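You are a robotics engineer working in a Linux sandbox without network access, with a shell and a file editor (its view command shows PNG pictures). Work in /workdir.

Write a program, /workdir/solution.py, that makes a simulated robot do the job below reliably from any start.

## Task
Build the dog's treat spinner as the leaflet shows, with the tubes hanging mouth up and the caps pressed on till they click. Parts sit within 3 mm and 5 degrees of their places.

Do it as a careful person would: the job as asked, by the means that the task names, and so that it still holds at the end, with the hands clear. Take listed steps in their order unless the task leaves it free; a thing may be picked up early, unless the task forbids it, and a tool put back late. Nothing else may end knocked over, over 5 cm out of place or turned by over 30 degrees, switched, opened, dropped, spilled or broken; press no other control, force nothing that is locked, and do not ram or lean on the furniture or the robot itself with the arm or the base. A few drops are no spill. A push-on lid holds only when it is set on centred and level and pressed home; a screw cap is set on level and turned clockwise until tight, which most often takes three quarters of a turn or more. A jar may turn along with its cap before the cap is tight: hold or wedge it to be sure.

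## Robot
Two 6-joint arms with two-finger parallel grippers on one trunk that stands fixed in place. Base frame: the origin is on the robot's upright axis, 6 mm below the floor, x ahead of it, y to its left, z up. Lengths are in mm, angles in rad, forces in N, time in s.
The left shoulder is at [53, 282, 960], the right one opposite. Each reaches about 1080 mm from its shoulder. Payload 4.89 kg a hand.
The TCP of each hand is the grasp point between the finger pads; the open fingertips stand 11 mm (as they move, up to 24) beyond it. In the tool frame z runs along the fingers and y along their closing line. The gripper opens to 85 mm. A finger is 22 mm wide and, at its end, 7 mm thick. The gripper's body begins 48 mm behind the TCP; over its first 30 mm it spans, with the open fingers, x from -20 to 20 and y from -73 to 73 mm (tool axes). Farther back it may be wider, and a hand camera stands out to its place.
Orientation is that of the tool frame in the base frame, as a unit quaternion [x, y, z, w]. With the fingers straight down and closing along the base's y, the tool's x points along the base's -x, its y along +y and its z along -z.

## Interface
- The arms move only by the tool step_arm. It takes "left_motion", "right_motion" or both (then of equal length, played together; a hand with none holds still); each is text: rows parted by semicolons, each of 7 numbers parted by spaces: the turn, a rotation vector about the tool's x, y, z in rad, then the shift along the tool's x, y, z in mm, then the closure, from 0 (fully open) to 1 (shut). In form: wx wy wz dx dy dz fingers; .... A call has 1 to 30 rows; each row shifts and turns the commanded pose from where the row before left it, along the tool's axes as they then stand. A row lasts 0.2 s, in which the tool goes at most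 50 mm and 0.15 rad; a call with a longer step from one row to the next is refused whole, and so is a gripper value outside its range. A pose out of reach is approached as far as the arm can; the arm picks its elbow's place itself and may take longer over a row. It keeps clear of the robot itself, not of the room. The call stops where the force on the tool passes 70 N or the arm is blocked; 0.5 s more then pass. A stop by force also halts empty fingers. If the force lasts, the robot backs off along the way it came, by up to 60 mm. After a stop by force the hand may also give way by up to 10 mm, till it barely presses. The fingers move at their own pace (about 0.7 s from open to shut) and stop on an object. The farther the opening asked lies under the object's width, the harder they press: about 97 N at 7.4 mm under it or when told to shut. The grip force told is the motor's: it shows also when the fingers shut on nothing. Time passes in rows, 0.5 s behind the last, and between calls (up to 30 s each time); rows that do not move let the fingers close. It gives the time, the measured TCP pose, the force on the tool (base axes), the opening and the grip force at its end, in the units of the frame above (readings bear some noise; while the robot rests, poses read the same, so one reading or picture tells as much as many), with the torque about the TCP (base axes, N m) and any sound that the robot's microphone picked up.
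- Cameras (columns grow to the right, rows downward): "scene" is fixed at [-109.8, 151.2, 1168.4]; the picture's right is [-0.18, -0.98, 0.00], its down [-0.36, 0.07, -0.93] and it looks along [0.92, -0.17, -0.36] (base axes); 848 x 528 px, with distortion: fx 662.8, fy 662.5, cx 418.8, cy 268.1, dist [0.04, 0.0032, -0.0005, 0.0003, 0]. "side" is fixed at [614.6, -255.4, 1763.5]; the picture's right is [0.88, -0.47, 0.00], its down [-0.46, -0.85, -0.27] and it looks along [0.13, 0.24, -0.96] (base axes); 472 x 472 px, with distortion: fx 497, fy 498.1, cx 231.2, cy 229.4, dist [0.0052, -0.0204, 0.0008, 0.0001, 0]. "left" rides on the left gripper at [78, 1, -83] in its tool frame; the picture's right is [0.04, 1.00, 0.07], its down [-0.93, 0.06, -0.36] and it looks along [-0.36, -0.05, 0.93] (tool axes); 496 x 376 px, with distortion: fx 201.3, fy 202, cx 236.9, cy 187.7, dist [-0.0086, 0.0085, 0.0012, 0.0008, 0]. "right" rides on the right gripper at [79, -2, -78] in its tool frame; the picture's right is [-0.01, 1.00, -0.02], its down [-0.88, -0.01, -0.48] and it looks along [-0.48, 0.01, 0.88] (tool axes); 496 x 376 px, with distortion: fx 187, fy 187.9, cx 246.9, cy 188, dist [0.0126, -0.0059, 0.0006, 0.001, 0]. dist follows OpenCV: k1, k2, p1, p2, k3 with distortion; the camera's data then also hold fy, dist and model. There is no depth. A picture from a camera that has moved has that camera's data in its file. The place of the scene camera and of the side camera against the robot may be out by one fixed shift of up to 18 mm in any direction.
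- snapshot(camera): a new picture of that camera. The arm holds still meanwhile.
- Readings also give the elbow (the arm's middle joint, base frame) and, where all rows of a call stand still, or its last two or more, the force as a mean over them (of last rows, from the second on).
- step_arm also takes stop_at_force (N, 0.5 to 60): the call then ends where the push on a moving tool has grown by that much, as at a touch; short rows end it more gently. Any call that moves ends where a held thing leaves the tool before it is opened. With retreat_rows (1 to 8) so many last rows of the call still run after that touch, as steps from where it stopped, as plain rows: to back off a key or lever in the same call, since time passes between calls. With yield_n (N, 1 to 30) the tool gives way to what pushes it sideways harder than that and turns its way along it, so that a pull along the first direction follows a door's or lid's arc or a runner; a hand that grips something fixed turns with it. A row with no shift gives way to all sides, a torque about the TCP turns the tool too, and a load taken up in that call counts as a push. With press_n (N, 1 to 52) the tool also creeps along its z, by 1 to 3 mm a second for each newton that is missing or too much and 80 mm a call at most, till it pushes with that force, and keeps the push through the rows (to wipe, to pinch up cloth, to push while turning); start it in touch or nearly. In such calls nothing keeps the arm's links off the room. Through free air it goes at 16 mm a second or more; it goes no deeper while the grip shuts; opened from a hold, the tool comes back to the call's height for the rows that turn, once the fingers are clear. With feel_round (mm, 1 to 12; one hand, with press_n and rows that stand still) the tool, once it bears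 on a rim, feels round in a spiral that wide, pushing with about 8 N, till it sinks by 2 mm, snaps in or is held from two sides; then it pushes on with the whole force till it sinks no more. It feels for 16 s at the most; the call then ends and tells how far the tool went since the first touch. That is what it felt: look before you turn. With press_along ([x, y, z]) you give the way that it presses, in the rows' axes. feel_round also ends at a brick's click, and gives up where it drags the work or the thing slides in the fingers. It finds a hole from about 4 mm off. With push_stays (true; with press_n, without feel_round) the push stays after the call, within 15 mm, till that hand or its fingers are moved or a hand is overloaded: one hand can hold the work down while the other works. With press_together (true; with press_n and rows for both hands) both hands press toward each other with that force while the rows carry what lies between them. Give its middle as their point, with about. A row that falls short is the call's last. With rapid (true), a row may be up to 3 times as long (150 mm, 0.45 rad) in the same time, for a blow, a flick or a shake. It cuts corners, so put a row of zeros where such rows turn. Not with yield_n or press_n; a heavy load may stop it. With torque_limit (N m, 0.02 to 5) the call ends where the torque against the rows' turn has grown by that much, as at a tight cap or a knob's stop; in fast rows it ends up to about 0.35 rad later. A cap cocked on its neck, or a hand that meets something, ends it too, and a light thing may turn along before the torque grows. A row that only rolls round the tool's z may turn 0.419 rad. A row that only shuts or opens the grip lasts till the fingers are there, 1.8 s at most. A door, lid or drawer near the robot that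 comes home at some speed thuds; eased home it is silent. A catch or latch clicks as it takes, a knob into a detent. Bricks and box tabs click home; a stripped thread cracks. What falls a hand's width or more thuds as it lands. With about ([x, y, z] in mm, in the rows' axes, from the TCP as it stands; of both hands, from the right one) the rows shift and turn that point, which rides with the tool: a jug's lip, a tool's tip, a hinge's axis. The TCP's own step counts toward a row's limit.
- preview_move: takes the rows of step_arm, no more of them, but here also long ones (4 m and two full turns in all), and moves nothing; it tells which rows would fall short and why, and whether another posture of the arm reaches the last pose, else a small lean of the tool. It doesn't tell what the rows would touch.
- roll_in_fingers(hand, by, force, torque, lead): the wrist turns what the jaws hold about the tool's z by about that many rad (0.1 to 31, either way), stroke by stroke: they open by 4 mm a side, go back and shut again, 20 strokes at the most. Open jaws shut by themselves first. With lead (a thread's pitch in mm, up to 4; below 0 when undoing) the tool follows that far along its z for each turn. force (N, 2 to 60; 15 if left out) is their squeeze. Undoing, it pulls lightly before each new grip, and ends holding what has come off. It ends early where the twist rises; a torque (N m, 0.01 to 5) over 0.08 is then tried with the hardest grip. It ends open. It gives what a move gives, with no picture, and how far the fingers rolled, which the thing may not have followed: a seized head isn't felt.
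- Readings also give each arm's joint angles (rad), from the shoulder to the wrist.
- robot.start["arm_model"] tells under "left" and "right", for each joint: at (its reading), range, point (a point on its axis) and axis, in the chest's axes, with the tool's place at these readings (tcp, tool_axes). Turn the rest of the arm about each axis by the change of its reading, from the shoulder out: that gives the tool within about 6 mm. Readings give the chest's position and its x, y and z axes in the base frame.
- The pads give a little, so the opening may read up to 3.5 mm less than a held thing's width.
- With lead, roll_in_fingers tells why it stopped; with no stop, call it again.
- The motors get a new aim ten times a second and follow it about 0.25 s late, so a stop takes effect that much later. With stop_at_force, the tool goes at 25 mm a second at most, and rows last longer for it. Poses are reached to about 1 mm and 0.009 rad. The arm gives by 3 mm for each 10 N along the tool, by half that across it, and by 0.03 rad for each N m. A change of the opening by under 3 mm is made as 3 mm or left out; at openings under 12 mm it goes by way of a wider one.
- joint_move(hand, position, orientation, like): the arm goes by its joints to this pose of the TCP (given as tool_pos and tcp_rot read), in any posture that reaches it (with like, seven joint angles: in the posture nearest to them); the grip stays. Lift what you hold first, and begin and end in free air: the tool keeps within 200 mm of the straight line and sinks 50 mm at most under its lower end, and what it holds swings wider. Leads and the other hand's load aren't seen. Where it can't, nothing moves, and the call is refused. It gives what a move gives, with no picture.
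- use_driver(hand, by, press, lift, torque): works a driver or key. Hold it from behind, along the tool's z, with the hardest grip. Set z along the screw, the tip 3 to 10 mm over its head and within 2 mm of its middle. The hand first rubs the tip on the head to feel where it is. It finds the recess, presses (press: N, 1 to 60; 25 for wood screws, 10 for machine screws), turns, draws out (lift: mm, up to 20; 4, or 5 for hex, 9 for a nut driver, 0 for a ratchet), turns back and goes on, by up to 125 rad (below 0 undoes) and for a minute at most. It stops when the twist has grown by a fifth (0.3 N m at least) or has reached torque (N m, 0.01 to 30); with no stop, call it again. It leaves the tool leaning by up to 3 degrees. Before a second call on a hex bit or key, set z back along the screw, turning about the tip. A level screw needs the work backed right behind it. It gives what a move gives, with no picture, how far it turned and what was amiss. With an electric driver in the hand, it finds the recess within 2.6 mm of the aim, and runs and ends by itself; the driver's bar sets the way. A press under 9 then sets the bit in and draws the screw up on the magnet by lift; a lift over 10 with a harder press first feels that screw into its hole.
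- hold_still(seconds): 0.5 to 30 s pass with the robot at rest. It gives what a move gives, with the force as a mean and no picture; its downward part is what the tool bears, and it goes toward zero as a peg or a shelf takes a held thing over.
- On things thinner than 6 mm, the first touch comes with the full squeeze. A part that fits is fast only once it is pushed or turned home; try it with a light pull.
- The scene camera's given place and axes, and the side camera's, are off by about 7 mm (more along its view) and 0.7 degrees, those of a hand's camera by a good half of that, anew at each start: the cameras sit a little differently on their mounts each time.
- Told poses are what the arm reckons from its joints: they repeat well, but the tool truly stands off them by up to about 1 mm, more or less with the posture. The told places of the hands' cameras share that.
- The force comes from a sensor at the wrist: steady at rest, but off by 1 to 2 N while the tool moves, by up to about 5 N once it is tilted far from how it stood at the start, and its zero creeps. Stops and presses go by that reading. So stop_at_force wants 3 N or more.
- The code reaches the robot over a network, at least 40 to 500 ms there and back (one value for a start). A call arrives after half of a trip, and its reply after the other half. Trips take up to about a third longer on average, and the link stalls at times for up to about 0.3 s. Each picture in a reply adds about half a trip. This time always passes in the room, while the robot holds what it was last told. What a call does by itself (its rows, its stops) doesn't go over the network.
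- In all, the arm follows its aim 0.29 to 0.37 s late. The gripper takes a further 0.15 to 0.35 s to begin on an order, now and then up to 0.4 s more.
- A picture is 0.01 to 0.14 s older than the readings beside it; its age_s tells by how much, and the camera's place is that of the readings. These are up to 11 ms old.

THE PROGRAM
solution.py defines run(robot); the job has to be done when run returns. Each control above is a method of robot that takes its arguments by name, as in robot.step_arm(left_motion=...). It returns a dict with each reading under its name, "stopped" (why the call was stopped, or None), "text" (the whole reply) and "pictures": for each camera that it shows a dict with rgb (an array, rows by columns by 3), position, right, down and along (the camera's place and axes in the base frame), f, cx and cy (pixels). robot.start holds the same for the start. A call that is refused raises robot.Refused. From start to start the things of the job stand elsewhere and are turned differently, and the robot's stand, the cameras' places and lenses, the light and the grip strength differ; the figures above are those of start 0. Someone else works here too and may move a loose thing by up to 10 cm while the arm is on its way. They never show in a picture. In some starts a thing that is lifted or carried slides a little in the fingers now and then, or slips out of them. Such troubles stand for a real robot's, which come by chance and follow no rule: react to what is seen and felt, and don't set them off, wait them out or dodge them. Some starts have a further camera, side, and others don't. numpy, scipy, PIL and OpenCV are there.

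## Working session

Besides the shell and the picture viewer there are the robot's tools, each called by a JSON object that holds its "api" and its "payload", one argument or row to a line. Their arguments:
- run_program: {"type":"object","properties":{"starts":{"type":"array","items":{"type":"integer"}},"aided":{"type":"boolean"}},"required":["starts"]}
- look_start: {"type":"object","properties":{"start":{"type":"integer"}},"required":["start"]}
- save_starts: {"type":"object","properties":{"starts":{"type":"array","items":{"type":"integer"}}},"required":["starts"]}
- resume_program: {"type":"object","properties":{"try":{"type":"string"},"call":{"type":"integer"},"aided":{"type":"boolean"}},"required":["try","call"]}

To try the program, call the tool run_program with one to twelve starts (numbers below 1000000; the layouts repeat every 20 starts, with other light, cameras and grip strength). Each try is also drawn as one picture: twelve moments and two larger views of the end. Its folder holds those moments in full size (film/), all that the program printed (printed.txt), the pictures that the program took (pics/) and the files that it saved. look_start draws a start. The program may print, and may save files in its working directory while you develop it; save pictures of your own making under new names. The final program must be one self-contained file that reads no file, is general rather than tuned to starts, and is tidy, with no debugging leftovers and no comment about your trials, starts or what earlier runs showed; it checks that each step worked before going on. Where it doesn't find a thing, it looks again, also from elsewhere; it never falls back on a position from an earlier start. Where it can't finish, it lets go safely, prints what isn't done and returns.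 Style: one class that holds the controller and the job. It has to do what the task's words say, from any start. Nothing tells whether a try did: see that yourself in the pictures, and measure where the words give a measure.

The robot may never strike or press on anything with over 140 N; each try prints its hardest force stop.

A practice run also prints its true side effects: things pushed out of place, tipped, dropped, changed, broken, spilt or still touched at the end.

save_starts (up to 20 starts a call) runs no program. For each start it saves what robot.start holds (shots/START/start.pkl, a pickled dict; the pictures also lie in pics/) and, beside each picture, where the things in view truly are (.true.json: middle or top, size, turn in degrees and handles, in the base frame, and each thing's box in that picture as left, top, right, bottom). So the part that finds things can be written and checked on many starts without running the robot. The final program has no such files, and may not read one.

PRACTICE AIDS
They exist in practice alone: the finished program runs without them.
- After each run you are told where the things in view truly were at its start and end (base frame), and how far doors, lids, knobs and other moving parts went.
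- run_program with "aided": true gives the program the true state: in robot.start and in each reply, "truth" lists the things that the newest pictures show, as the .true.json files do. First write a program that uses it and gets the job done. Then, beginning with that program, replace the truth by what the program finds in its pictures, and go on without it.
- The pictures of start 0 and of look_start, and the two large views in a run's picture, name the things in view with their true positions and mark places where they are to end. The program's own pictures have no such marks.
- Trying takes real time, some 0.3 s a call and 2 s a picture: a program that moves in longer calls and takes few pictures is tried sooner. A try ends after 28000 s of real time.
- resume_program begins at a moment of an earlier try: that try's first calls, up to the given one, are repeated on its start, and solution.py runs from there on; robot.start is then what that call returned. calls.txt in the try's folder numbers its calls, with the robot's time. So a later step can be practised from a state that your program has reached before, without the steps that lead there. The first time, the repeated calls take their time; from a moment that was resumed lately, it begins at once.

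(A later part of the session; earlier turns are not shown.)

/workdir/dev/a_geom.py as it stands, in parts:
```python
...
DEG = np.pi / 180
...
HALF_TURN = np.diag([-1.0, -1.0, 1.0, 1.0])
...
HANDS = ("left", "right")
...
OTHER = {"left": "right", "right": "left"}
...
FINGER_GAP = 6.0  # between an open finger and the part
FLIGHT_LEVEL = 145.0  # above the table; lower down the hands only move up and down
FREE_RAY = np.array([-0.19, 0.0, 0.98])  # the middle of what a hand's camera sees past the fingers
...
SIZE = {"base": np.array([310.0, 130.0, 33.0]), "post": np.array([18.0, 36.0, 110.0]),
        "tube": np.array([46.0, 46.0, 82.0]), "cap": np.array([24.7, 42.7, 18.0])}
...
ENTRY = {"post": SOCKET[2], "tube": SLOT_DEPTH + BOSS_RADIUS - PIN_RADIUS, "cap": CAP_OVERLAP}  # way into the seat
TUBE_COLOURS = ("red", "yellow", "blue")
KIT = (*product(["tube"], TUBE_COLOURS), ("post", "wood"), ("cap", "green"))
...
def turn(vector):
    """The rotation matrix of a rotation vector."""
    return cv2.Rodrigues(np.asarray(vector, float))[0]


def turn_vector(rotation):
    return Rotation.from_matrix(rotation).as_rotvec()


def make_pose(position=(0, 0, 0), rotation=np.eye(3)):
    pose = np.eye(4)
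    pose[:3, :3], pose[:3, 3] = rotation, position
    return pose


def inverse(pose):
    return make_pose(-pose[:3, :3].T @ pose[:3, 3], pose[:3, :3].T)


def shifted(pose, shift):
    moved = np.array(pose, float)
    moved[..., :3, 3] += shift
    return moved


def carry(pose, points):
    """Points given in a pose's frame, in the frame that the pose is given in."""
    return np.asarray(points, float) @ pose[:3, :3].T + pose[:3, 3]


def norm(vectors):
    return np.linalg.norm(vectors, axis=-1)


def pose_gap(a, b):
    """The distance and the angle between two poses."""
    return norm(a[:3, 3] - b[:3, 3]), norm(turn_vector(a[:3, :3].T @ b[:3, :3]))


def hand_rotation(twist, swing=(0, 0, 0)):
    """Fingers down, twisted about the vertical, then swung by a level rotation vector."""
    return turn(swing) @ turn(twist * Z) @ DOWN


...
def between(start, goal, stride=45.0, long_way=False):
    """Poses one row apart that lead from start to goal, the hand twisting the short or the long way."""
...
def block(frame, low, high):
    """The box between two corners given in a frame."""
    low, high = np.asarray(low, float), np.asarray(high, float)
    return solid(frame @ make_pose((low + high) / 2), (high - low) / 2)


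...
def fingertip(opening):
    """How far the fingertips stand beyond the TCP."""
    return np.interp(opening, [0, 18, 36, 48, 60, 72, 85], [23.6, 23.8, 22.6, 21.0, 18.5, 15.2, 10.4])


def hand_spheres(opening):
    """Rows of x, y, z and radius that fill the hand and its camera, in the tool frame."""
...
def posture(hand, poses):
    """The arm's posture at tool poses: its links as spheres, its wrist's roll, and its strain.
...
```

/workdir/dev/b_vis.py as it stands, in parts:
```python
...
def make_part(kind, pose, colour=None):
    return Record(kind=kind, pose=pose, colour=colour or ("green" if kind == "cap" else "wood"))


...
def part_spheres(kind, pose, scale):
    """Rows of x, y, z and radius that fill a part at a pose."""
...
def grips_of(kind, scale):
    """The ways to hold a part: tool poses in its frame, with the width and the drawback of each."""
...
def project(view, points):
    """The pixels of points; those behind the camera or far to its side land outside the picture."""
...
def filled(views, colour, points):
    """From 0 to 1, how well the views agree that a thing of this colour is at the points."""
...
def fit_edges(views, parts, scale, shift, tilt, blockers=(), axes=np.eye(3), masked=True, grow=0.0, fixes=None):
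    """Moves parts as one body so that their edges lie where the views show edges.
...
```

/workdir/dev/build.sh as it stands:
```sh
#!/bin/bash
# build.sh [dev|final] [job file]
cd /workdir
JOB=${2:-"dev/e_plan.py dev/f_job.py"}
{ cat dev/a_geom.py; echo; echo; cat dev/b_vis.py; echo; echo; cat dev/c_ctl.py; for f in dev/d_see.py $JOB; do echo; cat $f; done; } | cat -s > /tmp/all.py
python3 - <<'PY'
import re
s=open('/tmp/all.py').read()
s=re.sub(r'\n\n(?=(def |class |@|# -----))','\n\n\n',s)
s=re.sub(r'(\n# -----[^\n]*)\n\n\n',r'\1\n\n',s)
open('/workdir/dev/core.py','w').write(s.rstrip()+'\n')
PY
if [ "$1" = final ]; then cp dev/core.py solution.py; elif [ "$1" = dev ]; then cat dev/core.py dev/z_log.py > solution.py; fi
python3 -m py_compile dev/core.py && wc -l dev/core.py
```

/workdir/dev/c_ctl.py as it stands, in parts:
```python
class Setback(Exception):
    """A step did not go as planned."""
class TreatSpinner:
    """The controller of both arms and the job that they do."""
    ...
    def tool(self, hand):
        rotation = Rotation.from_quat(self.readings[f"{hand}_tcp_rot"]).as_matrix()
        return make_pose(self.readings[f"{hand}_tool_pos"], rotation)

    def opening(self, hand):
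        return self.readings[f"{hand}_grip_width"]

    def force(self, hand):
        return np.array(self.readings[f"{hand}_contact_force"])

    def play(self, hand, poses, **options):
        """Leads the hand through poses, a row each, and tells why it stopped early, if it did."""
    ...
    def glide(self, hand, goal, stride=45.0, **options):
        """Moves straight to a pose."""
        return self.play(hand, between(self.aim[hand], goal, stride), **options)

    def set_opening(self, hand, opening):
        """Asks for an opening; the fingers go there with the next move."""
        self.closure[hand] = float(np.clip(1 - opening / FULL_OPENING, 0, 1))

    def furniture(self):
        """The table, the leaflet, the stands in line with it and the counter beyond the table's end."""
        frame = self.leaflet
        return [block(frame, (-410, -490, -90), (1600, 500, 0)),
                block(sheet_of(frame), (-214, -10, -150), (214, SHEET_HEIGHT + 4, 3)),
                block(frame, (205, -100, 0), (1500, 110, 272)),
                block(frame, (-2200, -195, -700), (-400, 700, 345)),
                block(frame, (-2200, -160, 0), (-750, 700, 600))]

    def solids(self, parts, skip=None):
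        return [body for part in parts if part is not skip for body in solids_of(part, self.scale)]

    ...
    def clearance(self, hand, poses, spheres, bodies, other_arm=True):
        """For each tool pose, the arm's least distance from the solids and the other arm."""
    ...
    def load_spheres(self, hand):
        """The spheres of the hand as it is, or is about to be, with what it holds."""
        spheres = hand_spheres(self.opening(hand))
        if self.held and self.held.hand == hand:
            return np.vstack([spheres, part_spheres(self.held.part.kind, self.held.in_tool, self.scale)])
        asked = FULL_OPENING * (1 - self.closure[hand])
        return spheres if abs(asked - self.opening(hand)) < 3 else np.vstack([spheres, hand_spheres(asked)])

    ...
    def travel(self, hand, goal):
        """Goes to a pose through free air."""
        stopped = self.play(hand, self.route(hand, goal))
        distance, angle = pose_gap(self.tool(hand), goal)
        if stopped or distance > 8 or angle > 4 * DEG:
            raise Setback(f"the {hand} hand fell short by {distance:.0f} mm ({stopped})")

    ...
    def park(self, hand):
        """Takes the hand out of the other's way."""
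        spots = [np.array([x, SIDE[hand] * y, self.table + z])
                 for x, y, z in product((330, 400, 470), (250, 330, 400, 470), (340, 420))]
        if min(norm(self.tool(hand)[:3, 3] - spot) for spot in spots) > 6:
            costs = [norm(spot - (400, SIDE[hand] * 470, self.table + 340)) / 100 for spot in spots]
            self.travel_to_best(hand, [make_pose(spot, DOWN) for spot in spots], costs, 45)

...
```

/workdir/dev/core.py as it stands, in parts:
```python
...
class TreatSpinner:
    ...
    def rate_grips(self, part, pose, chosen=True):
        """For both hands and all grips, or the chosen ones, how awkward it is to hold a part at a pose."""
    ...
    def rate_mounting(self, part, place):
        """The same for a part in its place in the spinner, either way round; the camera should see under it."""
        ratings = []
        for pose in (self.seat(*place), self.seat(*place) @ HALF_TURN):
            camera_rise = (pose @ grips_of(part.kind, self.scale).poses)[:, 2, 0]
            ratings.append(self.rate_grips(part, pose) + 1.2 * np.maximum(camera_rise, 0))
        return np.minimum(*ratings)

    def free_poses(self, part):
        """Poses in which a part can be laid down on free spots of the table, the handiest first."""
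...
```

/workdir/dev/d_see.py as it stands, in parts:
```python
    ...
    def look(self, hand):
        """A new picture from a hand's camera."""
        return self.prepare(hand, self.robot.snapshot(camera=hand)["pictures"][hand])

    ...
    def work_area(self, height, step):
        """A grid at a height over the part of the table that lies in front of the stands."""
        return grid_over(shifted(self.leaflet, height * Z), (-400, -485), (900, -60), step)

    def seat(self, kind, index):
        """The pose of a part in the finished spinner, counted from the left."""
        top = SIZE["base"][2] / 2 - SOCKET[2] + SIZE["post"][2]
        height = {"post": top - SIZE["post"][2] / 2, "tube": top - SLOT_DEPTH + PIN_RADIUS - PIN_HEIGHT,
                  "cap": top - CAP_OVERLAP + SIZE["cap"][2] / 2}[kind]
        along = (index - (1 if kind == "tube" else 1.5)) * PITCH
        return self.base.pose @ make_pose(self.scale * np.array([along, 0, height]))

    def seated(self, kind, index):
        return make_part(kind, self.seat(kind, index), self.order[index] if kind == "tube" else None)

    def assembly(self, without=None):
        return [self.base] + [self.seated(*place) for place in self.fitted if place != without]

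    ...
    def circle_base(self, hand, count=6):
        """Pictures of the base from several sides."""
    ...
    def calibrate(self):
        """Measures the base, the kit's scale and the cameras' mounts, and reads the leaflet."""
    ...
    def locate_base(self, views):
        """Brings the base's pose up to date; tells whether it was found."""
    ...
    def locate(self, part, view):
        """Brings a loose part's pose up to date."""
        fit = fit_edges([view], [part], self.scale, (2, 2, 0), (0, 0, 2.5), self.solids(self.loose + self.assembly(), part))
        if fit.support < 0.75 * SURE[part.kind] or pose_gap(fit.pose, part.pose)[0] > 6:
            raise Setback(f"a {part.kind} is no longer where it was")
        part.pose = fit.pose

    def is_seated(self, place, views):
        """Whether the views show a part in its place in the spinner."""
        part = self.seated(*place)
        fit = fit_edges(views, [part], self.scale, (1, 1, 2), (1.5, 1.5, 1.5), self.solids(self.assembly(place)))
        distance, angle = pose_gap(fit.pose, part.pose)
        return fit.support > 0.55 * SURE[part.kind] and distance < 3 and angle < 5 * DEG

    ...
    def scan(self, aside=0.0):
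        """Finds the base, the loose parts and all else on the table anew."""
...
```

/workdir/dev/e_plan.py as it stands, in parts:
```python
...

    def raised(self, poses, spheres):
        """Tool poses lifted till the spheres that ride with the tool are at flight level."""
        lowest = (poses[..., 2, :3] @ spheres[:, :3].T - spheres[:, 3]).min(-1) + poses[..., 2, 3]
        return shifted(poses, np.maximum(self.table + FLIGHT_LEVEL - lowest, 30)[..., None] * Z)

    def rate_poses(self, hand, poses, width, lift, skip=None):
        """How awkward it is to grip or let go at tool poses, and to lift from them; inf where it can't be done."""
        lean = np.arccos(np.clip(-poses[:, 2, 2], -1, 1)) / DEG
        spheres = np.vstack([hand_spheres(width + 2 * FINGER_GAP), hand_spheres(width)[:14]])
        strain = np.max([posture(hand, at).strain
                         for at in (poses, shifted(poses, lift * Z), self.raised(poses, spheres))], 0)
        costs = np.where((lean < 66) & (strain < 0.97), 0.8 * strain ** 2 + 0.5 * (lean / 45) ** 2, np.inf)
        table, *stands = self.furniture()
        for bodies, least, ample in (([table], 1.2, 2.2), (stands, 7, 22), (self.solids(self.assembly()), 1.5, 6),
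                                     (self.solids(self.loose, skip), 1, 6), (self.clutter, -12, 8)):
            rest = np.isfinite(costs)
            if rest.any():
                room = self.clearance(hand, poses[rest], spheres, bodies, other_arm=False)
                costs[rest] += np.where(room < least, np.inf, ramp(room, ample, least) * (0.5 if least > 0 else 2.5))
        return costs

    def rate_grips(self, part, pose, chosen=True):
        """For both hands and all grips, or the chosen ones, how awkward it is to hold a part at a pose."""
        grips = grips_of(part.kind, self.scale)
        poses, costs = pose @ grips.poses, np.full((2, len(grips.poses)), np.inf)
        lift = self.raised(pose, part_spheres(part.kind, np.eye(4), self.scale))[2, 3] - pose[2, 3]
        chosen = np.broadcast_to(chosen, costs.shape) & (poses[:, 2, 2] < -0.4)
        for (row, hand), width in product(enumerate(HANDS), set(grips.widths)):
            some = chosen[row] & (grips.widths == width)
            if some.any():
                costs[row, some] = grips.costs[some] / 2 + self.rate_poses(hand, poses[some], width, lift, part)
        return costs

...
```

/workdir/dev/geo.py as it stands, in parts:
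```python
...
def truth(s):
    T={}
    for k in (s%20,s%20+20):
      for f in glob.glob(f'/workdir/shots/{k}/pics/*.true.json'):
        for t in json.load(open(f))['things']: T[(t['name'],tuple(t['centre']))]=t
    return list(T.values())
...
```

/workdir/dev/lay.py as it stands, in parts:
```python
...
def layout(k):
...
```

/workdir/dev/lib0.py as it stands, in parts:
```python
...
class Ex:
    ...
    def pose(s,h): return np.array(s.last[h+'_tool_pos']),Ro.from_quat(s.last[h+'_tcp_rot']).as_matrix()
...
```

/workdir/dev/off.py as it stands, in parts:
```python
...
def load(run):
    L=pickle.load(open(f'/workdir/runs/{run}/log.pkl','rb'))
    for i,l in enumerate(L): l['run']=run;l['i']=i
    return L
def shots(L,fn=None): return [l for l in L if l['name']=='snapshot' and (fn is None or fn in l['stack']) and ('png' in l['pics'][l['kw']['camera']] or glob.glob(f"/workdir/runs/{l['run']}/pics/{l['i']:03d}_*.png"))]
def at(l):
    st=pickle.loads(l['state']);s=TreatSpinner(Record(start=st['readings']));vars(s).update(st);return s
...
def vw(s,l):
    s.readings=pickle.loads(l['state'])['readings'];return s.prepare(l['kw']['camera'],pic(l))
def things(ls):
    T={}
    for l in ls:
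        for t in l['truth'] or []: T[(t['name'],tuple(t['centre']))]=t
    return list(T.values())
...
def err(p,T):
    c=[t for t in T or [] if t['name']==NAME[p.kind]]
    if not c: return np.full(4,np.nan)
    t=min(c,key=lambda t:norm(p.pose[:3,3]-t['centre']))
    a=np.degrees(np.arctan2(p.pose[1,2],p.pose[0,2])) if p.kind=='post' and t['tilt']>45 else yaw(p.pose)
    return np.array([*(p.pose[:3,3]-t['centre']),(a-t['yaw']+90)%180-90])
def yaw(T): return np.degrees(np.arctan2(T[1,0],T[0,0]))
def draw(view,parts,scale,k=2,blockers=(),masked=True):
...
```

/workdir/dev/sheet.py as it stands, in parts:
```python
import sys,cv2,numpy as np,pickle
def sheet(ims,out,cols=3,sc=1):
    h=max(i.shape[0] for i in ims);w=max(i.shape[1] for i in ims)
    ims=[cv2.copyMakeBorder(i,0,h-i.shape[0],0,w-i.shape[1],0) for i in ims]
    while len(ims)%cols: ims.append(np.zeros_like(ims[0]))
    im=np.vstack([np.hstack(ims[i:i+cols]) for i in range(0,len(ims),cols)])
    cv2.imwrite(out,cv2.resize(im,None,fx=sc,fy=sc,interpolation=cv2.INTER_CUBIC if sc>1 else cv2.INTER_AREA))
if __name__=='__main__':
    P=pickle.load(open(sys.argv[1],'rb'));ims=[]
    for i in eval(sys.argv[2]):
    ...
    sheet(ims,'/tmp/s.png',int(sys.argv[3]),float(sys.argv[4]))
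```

```bash
cd /workdir/dev && cat > t9.py <<'EOF'
from lay import *
for k in (3,18):
    s=layout(k);idx=sorted(range(4),key=lambda i:-norm(s.seat('post',i)[:2,3]-(60,420)))
    if k==3: s.fitted=[('post',i) for i in idx[:3]];place=('post',idx[3]);s.loose=[p for p in s.loose if p.kind!='post' or p.pose[0,3]>950]
    else: s.fitted=[('post',i) for i in idx];place=('tube',0);s.loose=[p for p in s.loose if p.kind!='post']
    w=s.seated(*place);p=[p for p in s.loose if (p.kind,p.colour)==(w.kind,w.colour)][0]
    print(k,p.pose[:3,3],yaw(p.pose),carry(inverse(s.leaflet),p.pose[:3,3]),s.leaflet[:3,3],yaw(s.leaflet),w.pose[:3,3],s.rate_grips(p,p.pose).min(1),s.rate_mounting(p,place).min(1),len(list(s.free_poses(p))))
    if k==3:
        g=grips_of('post',s.scale);P=w.pose@g.poses;m=(P[:,2,2]<-.4)&(g.costs<.3)&(g.costs>.25)
        for q in P[m]:
            sp=hand_spheres(48);print(q[:3,2],q[2,0].round(1),posture('left',np.array([q,shifted(q,130*Z)])).strain,np.array([s.clearance('left',[q],sp,[b],False)[0] for b in s.furniture()]),s.clearance('left',[q],sp,s.solids(s.assembly()),False))
EOF
python3 t9.py
```

```text
3 [960.   374.   744.85] 0.0 [-171.99 -175.11    8.85] [1129.  196.  736.] -92.0 [935.4  197.26 802.9 ] [0.22  inf] [0.56  inf] 12
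[ 0.  0. -1.] 0.0 [0.92 1.47] [60. 60. 60. 60. 60.] [58.32]
[ 0.  0. -1.] 0.0 [0.92 1.47] [60. 60. 60. 60. 60.] [58.32]
[ 0.02  0.17 -0.98] 0.2 [1.03 1.56] [60. 60. 60. 60. 60.] [52.85]
[-0.02 -0.17 -0.98] 0.2 [0.84 1.38] [60. 60. 60. 60. 60.] [59.92]
[ 0.04  0.34 -0.94] 0.3 [1.15 1.65] [60. 60. 60. 60. 60.] [44.59]
[-0.04 -0.34 -0.94] 0.3 [0.78 1.3 ] [60. 60. 60. 60. 60.] [60.]
[ 0.06  0.5  -0.87] 0.5 [1.28 1.74] [60. 60. 60. 60. 60.] [36.44]
[-0.06 -0.5  -0.87] 0.5 [0.75 1.23] [60. 60. 60. 60. 60.] [60.]
[ 0.08  0.64 -0.77] 0.6 [1.42 1.83] [60. 60. 60. 60. 60.] [25.84]
[-0.08 -0.64 -0.77] 0.6 [0.75 1.18] [60. 60. 60. 60. 60.] [60.]
[ 0.09  0.76 -0.64] 0.8 [1.58 1.93] [60.   60.   59.18 60.   60.  ] [13.57]
[-0.09 -0.76 -0.64] 0.8 [0.79 1.17] [60. 60. 60. 60. 60.] [60.]
[ 0.11  0.86 -0.5 ] 0.9 [1.77 2.05] [60. 60. 60. 60. 60.] [1.24]
[-0.11 -0.86 -0.5 ] 0.9 [0.9  1.21] [60.   60.   60.   53.93 60.  ] [60.]
[-0.11 -0.86 -0.5 ] -0.9 [0.9  1.21] [60.   60.   60.   53.93 60.  ] [60.]
[ 0.11  0.86 -0.5 ] -0.9 [1.77 2.05] [60. 60. 60. 60. 60.] [-26.38]
[-0.09 -0.76 -0.64] -0.8 [0.79 1.17] [60. 60. 60. 60. 60.] [60.]
[ 0.09  0.76 -0.64] -0.8 [1.58 1.93] [60.   60.   59.18 60.   60.  ] [-26.93]
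[-0.08 -0.64 -0.77] -0.6 [0.75 1.18] [60. 60. 60. 60. 60.] [60.]
[ 0.08  0.64 -0.77] -0.6 [1.42 1.83] [60. 60. 60. 60. 60.] [-7.83]
[-0.06 -0.5  -0.87] -0.5 [0.75 1.23] [60. 60. 60. 60. 60.] [60.]
[ 0.06  0.5  -0.87] -0.5 [1.28 1.74] [60. 60. 60. 60. 60.] [18.05]
[-0.04 -0.34 -0.94] -0.3 [0.78 1.3 ] [60. 60. 60. 60. 60.] [60.]
[ 0.04  0.34 -0.94] -0.3 [1.15 1.65] [60. 60. 60. 60. 60.] [43.6]
[-0.02 -0.17 -0.98] -0.2 [0.84 1.38] [60. 60. 60. 60. 60.] [59.92]
[ 0.02  0.17 -0.98] -0.2 [1.03 1.56] [60. 60. 60. 60. 60.] [52.85]
18 [ 904.   -260.    789.72] 105.00000000000001 [ 404.37 -142.05   42.72] [1003.  157.  747.] -84.0 [795.84  85.79 838.69] [inf inf] [0.   0.17] 12
```

```bash
cd /workdir/dev && cat > t9.py <<'EOF'
from lay import *
for k in range(20):
    s=layout(k);print(k,[(*np.round(carry(inverse(s.leaflet),t['centre'])[:2]).tolist(),round(t['yaw']-yaw(s.leaflet))) for t in geo.truth(k) if t['name']=='leaflet'][:3],end='; ')
ims=[]
for r in ('007_start7','007_start12'):
  L=load(r);s=pickle.load(open(f'/tmp/{r}.pkl','rb'))
  F=make_pose((1090,-414,743),turn(-90*DEG*Z)) if '7_start7' in r else make_pose((944,-448,738),turn(-96*DEG*Z))
  for l in (shots(L,'circle_base')[1],shots(L,'circle_base')[11]):
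    v=vw(s,l);im=draw(v,[],1)
    for u in (-210,-105,105):
      for a,b in (((-96,0),(-44,265)),((96,0),(-44,265)),((-96,0),(96,0)),((-96,0),(0,180))):
        for q in project(v,carry(F,np.linspace((u,*a),(u,*b),30))): cv2.circle(im,tuple(np.round(2*q).astype(int)),2,(255,0,255) if u==-210 else (255,200,0),-1)
    ims.append(im)
sheet(ims,'/tmp/s.png',2,.7)
EOF
python3 t9.py
```

```text
0 [(-0.0, 0.0, 0)]; 1 [(0.0, 0.0, 0)]; 2 [(433.0, -16.0, 174)]; 3 []; 4 []; 5 []; 6 [(450.0, -10.0, 179)]; 7 []; 8 []; 9 [(0.0, -0.0, 0)]; 10 []; 11 []; 12 []; 13 [(-0.0, -0.0, 0)]; 14 []; 15 [(0.0, 0.0, 0)]; 16 [(-0.0, 0.0, 0)]; 17 [(0.0, 0.0, 0), (430.0, 1.0, 179)]; 18 [(0.0, 0.0, 0)]; 19 [(0.0, 0.0, 0)]; Traceback (most recent call last):
  File "/workdir/dev/t9.py", line 9, in <module>
    v=vw(s,l);im=draw(v,[],1)
  File "/workdir/dev/off.py", line 18, in vw
    s.readings=pickle.loads(l['state'])['readings'];return s.prepare(l['kw']['camera'],pic(l))
                                                           ~~~~~~~~~^^^^^^^^^^^^^^^^^^^^^^^^^^
  File "/workdir/dev/core.py", line 813, in prepare
    if self.camera_mount[hand] is None:
       ^^^^^^^^^^^^^^^^^
AttributeError: 'TreatSpinner' object has no attribute 'camera_mount'
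```

View /tmp/s.png

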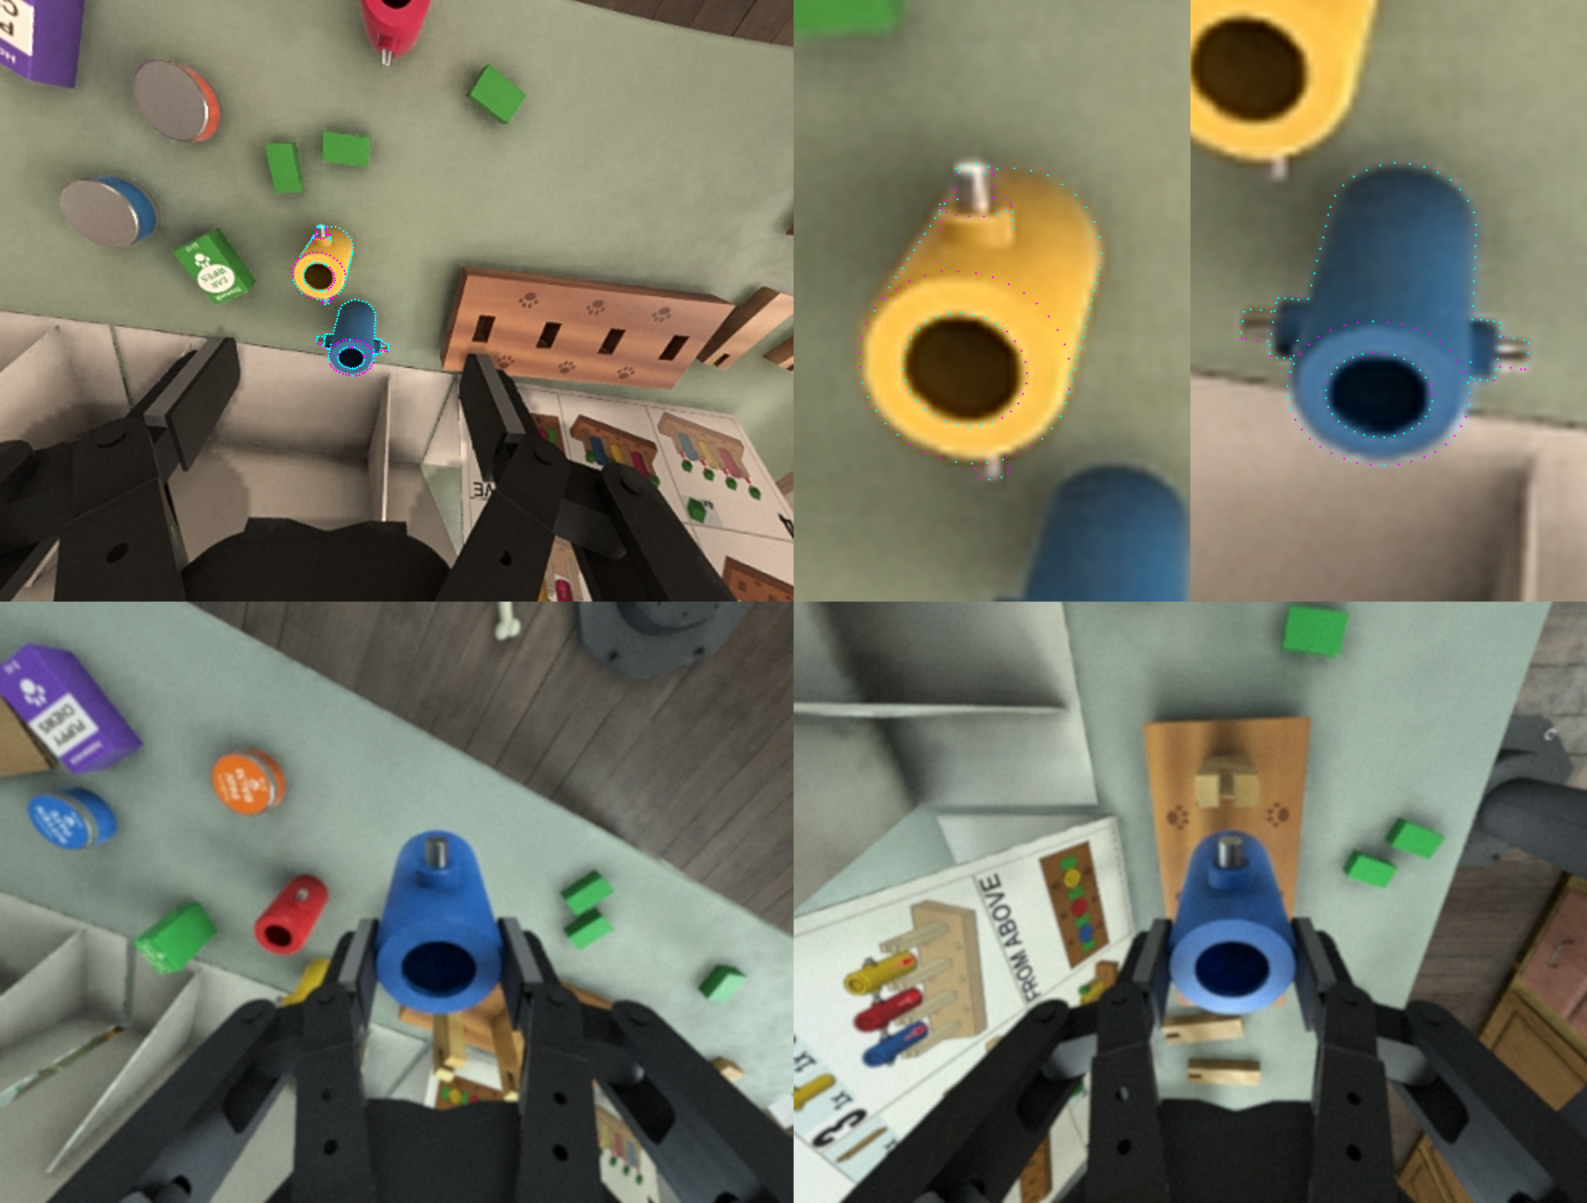

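```bash
cd /workdir/dev && python3 t5.py >/dev/null; python3 t9.py >/dev/null
```

```text
(no output)
```

View /tmp/s.png

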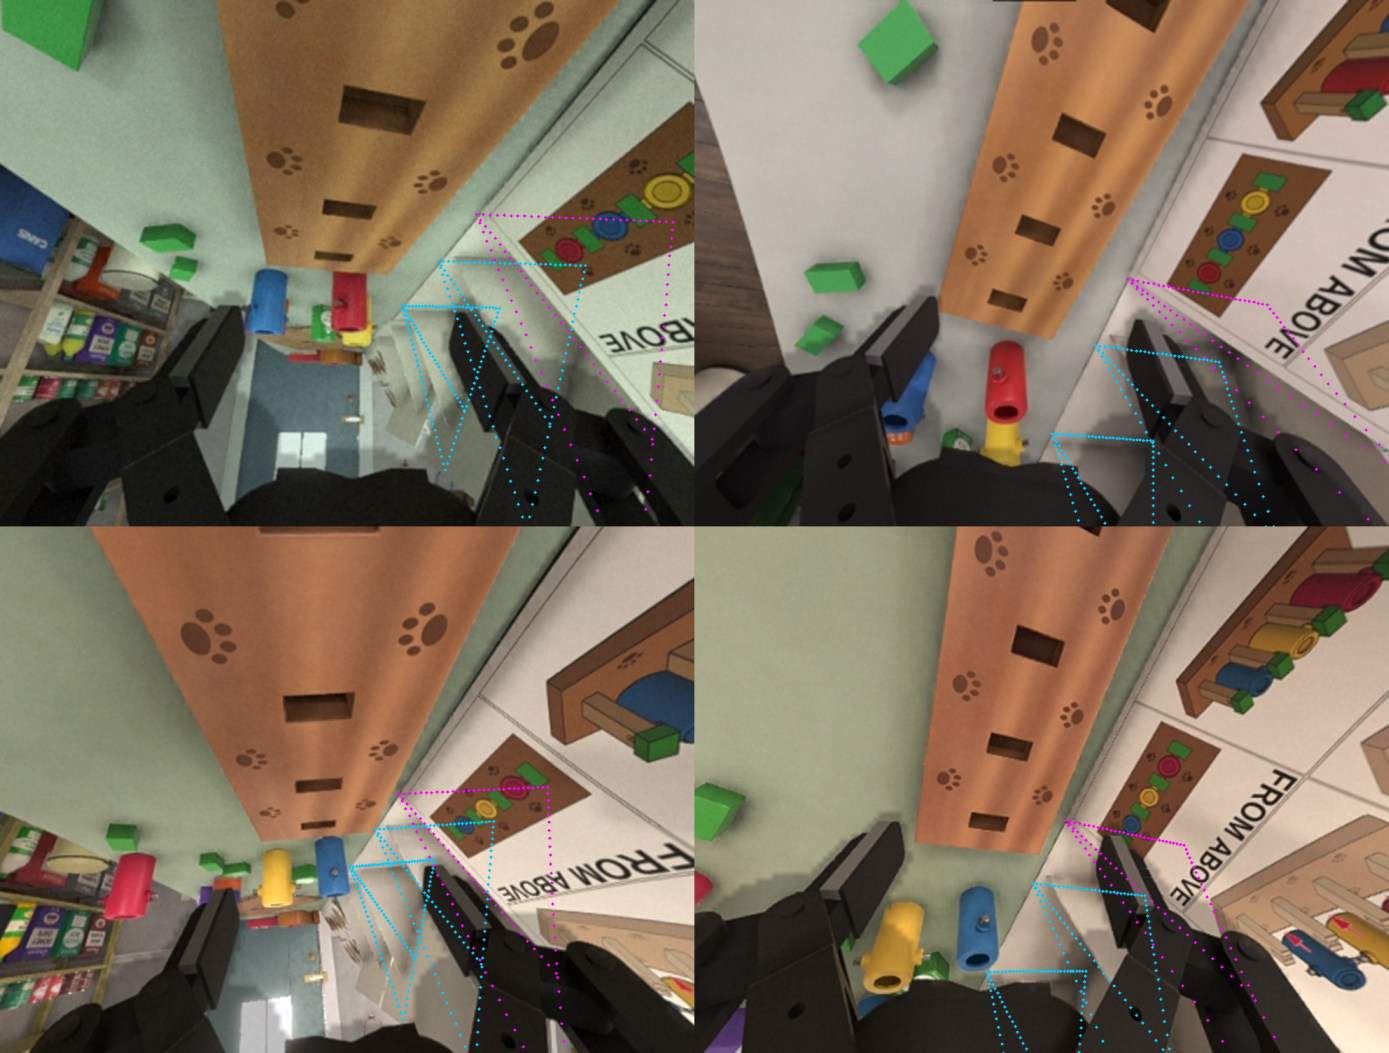

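```bash
cd /workdir/dev && python3 - <<'EOF'
s=open('c_ctl.py').read()
s=s.replace("block(frame, (205, -100, 0), (1500, 110, 272)),","block(frame @ make_pose(-100 * Y, turn(-8 * DEG * X)), (205, 0, 0), (1500, 200, 276)),")
open('c_ctl.py','w').write(s)
s=open('a_geom.py').read()
s=s.replace('TUBE_COLOURS =','LIFT = {"post": 45.0, "tube": 92.0, "cap": 35.0}  # straight up till the part is clear of its neighbours\nTUBE_COLOURS =',1)
open('a_geom.py','w').write(s)
s=open('e_plan.py').read()
a=s.index("    def raised(");b=s.index("        costs = np.where((lean")
s=s[:a]+'''    def above(self, hand, pose):
        """The pose at flight level from which the hand goes down to a pose; drawn back where that eases it."""
        spheres = self.load_spheres(hand)
        lowest = (carry(pose, spheres[:, :3])[:, 2] - spheres[:, 3]).min()
        high = shifted(pose, max(self.table + FLIGHT_LEVEL - lowest, 35) * Z)
        poses = np.array([shifted(high, -back * self.leaflet[:3, 1]) for back in range(0, 101, 10)])
        easy = (posture(hand, poses).strain < 0.96) & (self.clearance(hand, poses, spheres, self.furniture(), False) > 22)
        return poses[easy.argmax() if easy.any() else -1]

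    def rate_poses(self, hand, poses, width, lift, skip=None):
        """How awkward it is to grip or let go at tool poses, and to lift from them; inf where it can't be done."""
        lean = np.arccos(np.clip(-poses[:, 2, 2], -1, 1)) / DEG
        closed = hand_spheres(width)
        spheres = np.vstack([hand_spheres(width + 2 * FINGER_GAP), closed[closed[:, 3] < 4]])
        strain = np.maximum(posture(hand, poses).strain, posture(hand, shifted(poses, lift * Z)).strain)
'''+s[b:]
s=s.replace("(stands, 7, 22)","(stands, 5, 25)")
s=s.replace("        lift = self.raised(pose, part_spheres(part.kind, np.eye(4), self.scale))[2, 3] - pose[2, 3]\n","")
s=s.replace("costs[row, some] = grips.costs[some] / 2 + self.rate_poses(hand, poses[some], width, lift, part)\n        return costs","costs[row, some] = self.rate_poses(hand, poses[some], width, LIFT[part.kind], part)\n        return costs + grips.costs / 2")
open('e_plan.py','w').write(s)
s=open('d_see.py').read()
s=s.replace('''    def is_seated(''','''    def locate_held(self, view):
        """Brings the held part's pose in the fingers up to date."""
        held = self.held
        part = make_part(held.part.kind, view.tool @ held.in_tool, held.part.colour)
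        roll = 2 * (part.kind == "tube")
        fit = fit_edges([view], [part], self.scale, (2, 0.5, 2), (roll, 2, roll), axes=view.tool[:3, :3], masked=False)
        m = inverse(view.tool) @ fit.pose @ inverse(held.in_tool)
        print("   held", np.round(m[:3, 3], 1), np.round(turn_vector(m[:3, :3]) / DEG, 1), round(fit.support, 2))

    def is_seated(''')
open('d_see.py','w').write(s)
EOF
cat > f_job.py <<'EOF'
    # ------------------------------------------------------------------------ handling

    def lower(self, hand, goal, stride=5.0):
        """Goes down to a pose, unless the hand touches something first; tells how much is left of the way."""
        self.glide(hand, goal, stride, stop_at_force=TOUCH)
        return norm(self.tool(hand)[:3, 3] - goal[:3, 3])

    def rise(self, hand, lift):
        """Goes straight up, and on to flight level."""
        clear = shifted(self.aim[hand], lift * Z)
        high = self.above(hand, self.aim[hand])
        way = between(self.aim[hand], clear, 12)
        self.play(hand, way + between(clear, high, 25) if high[2, 3] > clear[2, 3] else way)

    def move_fingers(self, hand, opening):
        self.set_opening(hand, opening)
        self.play(hand, [self.aim[hand]] * 2)

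    def pick(self, plan):
        """Takes up a loose part, looking at it again on the way down."""
        hand, part = plan.hand, plan.part
        self.park(OTHER[hand])
        self.move_fingers(hand, plan.width + 2 * FINGER_GAP)
        self.travel(hand, self.above(hand, part.pose @ plan.grip))
        for height, stride in ((min(LIFT[part.kind], 60), 5), (0, 3)):
            self.locate(part, self.look(hand))
            if self.lower(hand, shifted(part.pose @ plan.grip, height * Z), stride) > 4:
                raise Setback(f"something is in the way over a {part.kind}")
        self.move_fingers(hand, plan.width - SQUEEZE)
        if not -5 < self.opening(hand) - plan.width < 2.5:
            raise Setback(f"the fingers missed a {part.kind}")
        miss = inverse(self.tool(hand)) @ part.pose @ plan.grip
        squeezed = make_pose(miss[:3, 3] * (X + Z), turn(turn_vector(miss[:3, :3]) * Y))
        self.held = Record(hand=hand, part=part, width=plan.width, in_tool=squeezed @ inverse(plan.grip))
        self.loose = [other for other in self.loose if other is not part]
        self.locate_held(self.look(hand))
        self.rise(hand, LIFT[part.kind])

    def let_go(self):
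        held, self.held = self.held, None
        self.move_fingers(held.hand, held.width + 2 * FINGER_GAP)
        self.rise(held.hand, LIFT[held.part.kind])

    def lay_down(self, pose):
        """Sets the held part on the table."""
        hand, part = self.held.hand, self.held.part
        self.travel(hand, self.above(hand, pose @ inverse(self.held.in_tool)))
        self.locate_held(self.look(hand))
        goal = pose @ inverse(self.held.in_tool)
        if self.lower(hand, shifted(goal, 8 * Z)) > 4 or self.lower(hand, shifted(goal, -Z), 1.5) > 6:
            raise Setback(f"something is in the way under a {part.kind}")
        part.pose = pose
        self.loose.append(part)
        self.let_go()

    def mounting_pose(self, place):
        """The tool pose that puts the held part in its place."""
        held = self.held
        poses = np.array([self.seat(*place), self.seat(*place) @ HALF_TURN]) @ inverse(held.in_tool)
        costs = self.rate_poses(held.hand, poses, held.width, LIFT[place[0]], slack=1) + 1.2 * np.maximum(poses[:, 2, 0], 0)
        if not np.isfinite(costs.min()):
            raise Setback(f"a {place[0]} can't be mounted as it is held")
        return poses[np.argmin(costs + [0.05 * pose_gap(pose, self.aim[held.hand])[1] for pose in poses])]

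    def line_up(self, place):
        """Brings the held part just over its place, checking the base and the hold on the way."""
        hand, kind = self.held.hand, place[0]
        heights = [LIFT[kind], ENTRY[kind] + 6]
        goal, low = self.mounting_pose(place), False
        self.travel(hand, self.above(hand, goal))
        for _ in range(8):
            view = self.look(hand)
            self.locate_held(view)
            if not self.locate_base([view]):
                self.rise(hand, LIFT[kind] - heights[1] if low else 0)
                if not self.locate_base(self.circle_base(hand, 3)):
                    raise Setback("the base is not to be seen")
                goal, low = self.mounting_pose(place), False
                self.travel(hand, self.above(hand, goal))
                continue
            former, goal = goal, self.mounting_pose(place)
            distance, angle = pose_gap(former, goal)
            if distance > 5 or angle > 4 * DEG:
                self.rise(hand, LIFT[kind] - heights[1] if low else 0)
                self.travel(hand, self.above(hand, goal))
                low = False
            elif low:
                return goal
            elif any(self.lower(hand, shifted(goal, height * Z)) > 4 for height in heights):
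                raise Setback(f"something is in the way under a {kind}")
            else:
                low = True
        raise Setback("the base does not keep still")

    def insert(self, place):
        """Lowers the held part into its place, feeling for it if it lands on the rim."""
        hand, kind = self.held.hand, place[0]
        goal, self.clicked = self.line_up(place), False
        self.glide(hand, shifted(goal, (ENTRY[kind] + 4) * Z))
        for feeling in (False, True, True):
            if feeling:
                self.play(hand, [self.aim[hand]] * 6, press_n=10, feel_round=4,
                          press_along=(-self.aim[hand][2, :3]).tolist())
            self.lower(hand, shifted(self.aim[hand], (goal[2, 3] - 2 - self.aim[hand][2, 3]) * Z), 1.2)
            left = self.tool(hand)[2, 3] - goal[2, 3]
            print("   insert", place, feeling, np.round(self.base.pose[:3, :3].T @ (self.tool(hand) - goal)[:3, 3], 1), self.force(hand), self.clicked)
            if self.clicked or left < min(ENTRY[kind] - 2.5, 8):
                return
        raise Setback(f"a {kind} did not go into its place")

    def press(self, place):
        """Presses a part home from above with the shut fingers, harder each time till it clicks."""
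        top = carry(self.seat(*place), SIZE[place[0]] * self.scale * Z / 2)
        poses = []
        for twist, lean in product(range(-180, 180, 15), range(-50, 51, 10)):
            rotation = hand_rotation(twist * DEG) @ turn(lean * DEG * Y)
            corner = (-11 * np.sign(round(rotation[2, 0], 2)), 0, fingertip(0))
            poses.append(make_pose(top - rotation @ corner, rotation))
        costs = np.array([self.rate_poses(hand, shifted(poses, 6 * Z), 0, 20) for hand in HANDS])
        costs += [[norm(self.aim[hand][:3, 3] - top) / 1000 + 0.05 * pose_gap(pose, self.aim[hand])[1]
                   for pose in poses] for hand in HANDS]
        if not np.isfinite(costs.min()):
            raise Setback(f"a {place[0]} is out of reach")
        row, index = np.unravel_index(costs.argmin(), costs.shape)
        hand, on_base = HANDS[row], inverse(self.base.pose) @ poses[index]
        self.park(OTHER[hand])
        self.move_fingers(hand, 0)
        self.travel(hand, self.above(hand, poses[index]))
        if not self.locate_base([self.look(hand)]) or self.lower(hand, shifted(self.base.pose @ on_base, 14 * Z)) > 4:
            raise Setback(f"the {place[0]} to be pressed is not where it was")
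        for push in (25, 45, 58):
            if not self.clicked:
                self.glide(hand, shifted(self.base.pose @ on_base, -(3 + 0.35 * push) * Z), 1.0, stop_at_force=push)
                print("   press", push, self.clicked, self.readings["stopped"], np.round((self.tool(hand) - self.base.pose @ on_base)[:3, 3], 1))
        self.rise(hand, 20)

    # ------------------------------------------------------------------------ the job

    def places(self):
        """All places in the leaflet's order. The posts go in toward the left arm, which then leans over empty sockets."""
        sockets = sorted(range(4), key=lambda index: index * self.base.pose[:2, 0] @ (-0.3, 1))
        return [*product(["post"], sockets), *product(["tube"], range(3)), *product(["cap"], range(4))]

    def mount(self, place):
        """Brings a part to a place, or a step nearer to it."""
        wanted = self.seated(*place)
        parts = [part for part in self.loose if (part.kind, part.colour) == (wanted.kind, wanted.colour)]
        if not parts:
            raise Setback(f"no {wanted.colour} {wanted.kind} is to be seen")
        plan = self.plan(parts, place)
        print(place, plan.hand, round(plan.cost, 1), plan.layover is not None, self.readings["t"])
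        self.pick(plan)
        if plan.layover is not None:
            return self.lay_down(plan.layover)
        self.insert(place)
        self.fitted.append(place)
        self.let_go()
        if place[0] == "cap" and not self.clicked:
            self.press(place)
        print("   seated", self.is_seated(place, [self.look(plan.hand)]))

    def recover(self):
        """Empties the hands, lifts them and looks at everything anew."""
        for hand in HANDS:
            if not self.held and self.opening(hand) > 3:
                self.move_fingers(hand, self.opening(hand) + FINGER_GAP)
            self.rise(hand, 45)
        if self.held:
            part = self.held.part
            for poses in self.free_poses(part):
                costs = self.rate_poses(self.held.hand, poses @ inverse(self.held.in_tool), self.held.width, LIFT[part.kind], slack=1)
                if np.isfinite(costs.min()):
                    self.lay_down(poses[costs.argmin()])
                    break
        self.scan()

    def build(self):
        self.calibrate()
        self.scan()
        print(self.order, self.scale, self.table, len(self.loose), len(self.clutter))
        setbacks = 0
        while len(self.fitted) < 11 and setbacks < 4:
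            try:
                self.mount(next(place for place in self.places() if place not in self.fitted))
            except Setback as setback:
                print("SETBACK", setback, self.readings["t"])
                setbacks += 1
                self.recover()
        views = self.circle_base("right", 3)
        print([self.is_seated(place, views) for place in self.fitted])
        for hand in HANDS:
            self.park(hand)

def run(robot):
    TreatSpinner(robot).build()
EOF
python3 - <<'EOF'
s=open('e_plan.py').read()
s=s.replace("lift, skip=None):","lift, skip=None, slack=0):")
s=s.replace("(lean < 66) & (strain < 0.97)","(lean < 62 + 12 * slack) & (strain < 0.95 + 0.08 * slack)")
s=s.replace("np.where(room < least, np.inf,","np.where(room < least - 2 * slack, np.inf,")
open('e_plan.py','w').write(s)
s=open('a_geom.py').read()
s=s.replace("FLIGHT_LEVEL =","SQUEEZE = 14.0  # how far under a part's width the fingers are asked to go\nTOUCH = 5.0  # N\nFLIGHT_LEVEL =",1)
open('a_geom.py','w').write(s)
EOF
./build.sh dev; python3 lay.py "[3,14,18]"
```

```text
1301 dev/core.py
3 l30:2.3 l30:2.6 l10:3.1>l40:1.8 l20:3.4>l40:2.0 r20:2.0>l30:0.7 l30:0.8 r30:0.7 l20:1.4 l30:1.7 r40:1.7 r20:1.2 3s
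14 l30:2.1 l30:1.9 l10:2.6>l40:1.3 l10:2.6>l40:1.3 l30:0.6 l30:0.8 r30:0.8 l10:0.8 l20:1.1 l30:1.7 r30:1.6 4s
18 l40:1.3 l40:1.3 l0:2.4>l40:1.3 l0:2.5>l40:1.3 r20:1.7 r10:0.1 r0:0.0 l0:0.4 l0:0.4 r0:0.4 r0:0.4 6s
```

{"api": "run_program", "payload": {
  "starts": [6],
  "aided": true
}}

```text
start 6: the program ran to its end; ended at 224 s after 123 calls; force stops 0; side effects: none; picture: runs/008_start6/film.png
truly, at the start (base frame, mm): spinner base middle [755.0, -5.0, 747.0], turned -89.0 degrees; forked post middle [573.0, 180.0, 739.0], turned 30.0 degrees; forked post middle [579.0, 301.0, 739.0], turned -3.0 degrees; forked post middle [790.0, 211.0, 739.0], turned 6.0 degrees; forked post middle [744.0, 328.0, 739.0], turned 9.0 degrees; treat tube middle [620.0, -223.0, 771.0], turned -131.0 degrees; treat tube middle [587.0, -386.0, 771.0], turned -18.0 degrees; treat tube middle [699.0, -255.0, 771.0], turned -118.0 degrees; keeper cap middle [540.0, -31.0, 739.0], turned 43.0 degrees; keeper cap middle [593.0, -84.0, 739.0], turned 156.0 degrees; keeper cap middle [545.0, -251.0, 739.0], turned -154.0 degrees; keeper cap middle [576.0, -161.0, 739.0], turned -64.0 degrees; ear wipes box middle [754.0, -398.0, 768.0], turned -142.0 degrees; paw balm tin middle [637.0, -517.0, 745.0], turned -68.0 degrees; leaflet middle [953.0, -340.0, 863.0], turned 89.0 degrees; kitten pate tin middle [726.0, -591.0, 747.0], turned -66.0 degrees
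truly, at the end (base frame, mm): spinner base middle [755.0, -5.0, 747.0], turned -89.0 degrees; forked post middle [573.0, 180.0, 739.0], turned 30.0 degrees; forked post middle [579.0, 301.0, 739.0], turned -3.0 degrees; forked post middle [790.0, 211.0, 739.0], turned 6.0 degrees; forked post middle [744.0, 328.0, 739.0], turned 9.0 degrees; treat tube middle [620.0, -223.0, 771.0], turned -131.0 degrees; treat tube middle [587.0, -386.0, 771.0], turned -18.0 degrees; treat tube middle [699.0, -255.0, 771.0], turned -118.0 degrees; keeper cap middle [540.0, -31.0, 739.0], turned 43.0 degrees; keeper cap middle [593.0, -84.0, 739.0], turned 156.0 degrees; keeper cap middle [545.0, -251.0, 739.0], turned -154.0 degrees; keeper cap middle [576.0, -161.0, 739.0], turned -64.0 degrees; puppy chews box middle [550.0, -599.0, 747.0], turned -84.0 degrees; paw balm tin middle [637.0, -517.0, 745.0], turned -68.0 degrees
('blue', 'yellow', 'red') 0.978905545172226 730.9694300671281 4 83
SETBACK no grip brings a post to its place 75.0
SETBACK no grip brings a post to its place 107.2
SETBACK no grip brings a post to its place 140.8
SETBACK no grip brings a post to its place 173.4
[]
cpu 45 calls 124
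```

```bash
cd /workdir/dev && cat > t10.py <<'EOF'
from off import *
L=load(sys.argv[1]);S=shots(L,'scan')[:6];s=at(S[0]);V=[vw(s,l) for l in S];T=things(S)
print(err(s.base,T),s.leaflet[:3,3],yaw(s.leaflet),s.neutral)
ims=[]
for i in (1,4):
    ims+=[draw(V[i],[s.base],s.scale,1),cv2.cvtColor((V[i].maps['any']*255).astype(np.uint8),cv2.COLOR_GRAY2BGR)]
for h in (12,40): ims.append(cv2.resize(cv2.cvtColor((filled(V,'any',s.work_area(h,3))[::-1]*255).astype(np.uint8),cv2.COLOR_GRAY2BGR),None,fx=1,fy=1))
sheet(ims,'/tmp/s.png',2,1)
EOF
python3 t10.py 008_start6
```

```text
[0.18 0.72 0.12 0.59] [960.62  87.82 730.97] -90.9982921100595 {'left': array([1.07, 1.05, 0.88], dtype=float32), 'right': array([1.09, 1.05, 0.86], dtype=float32)}
```

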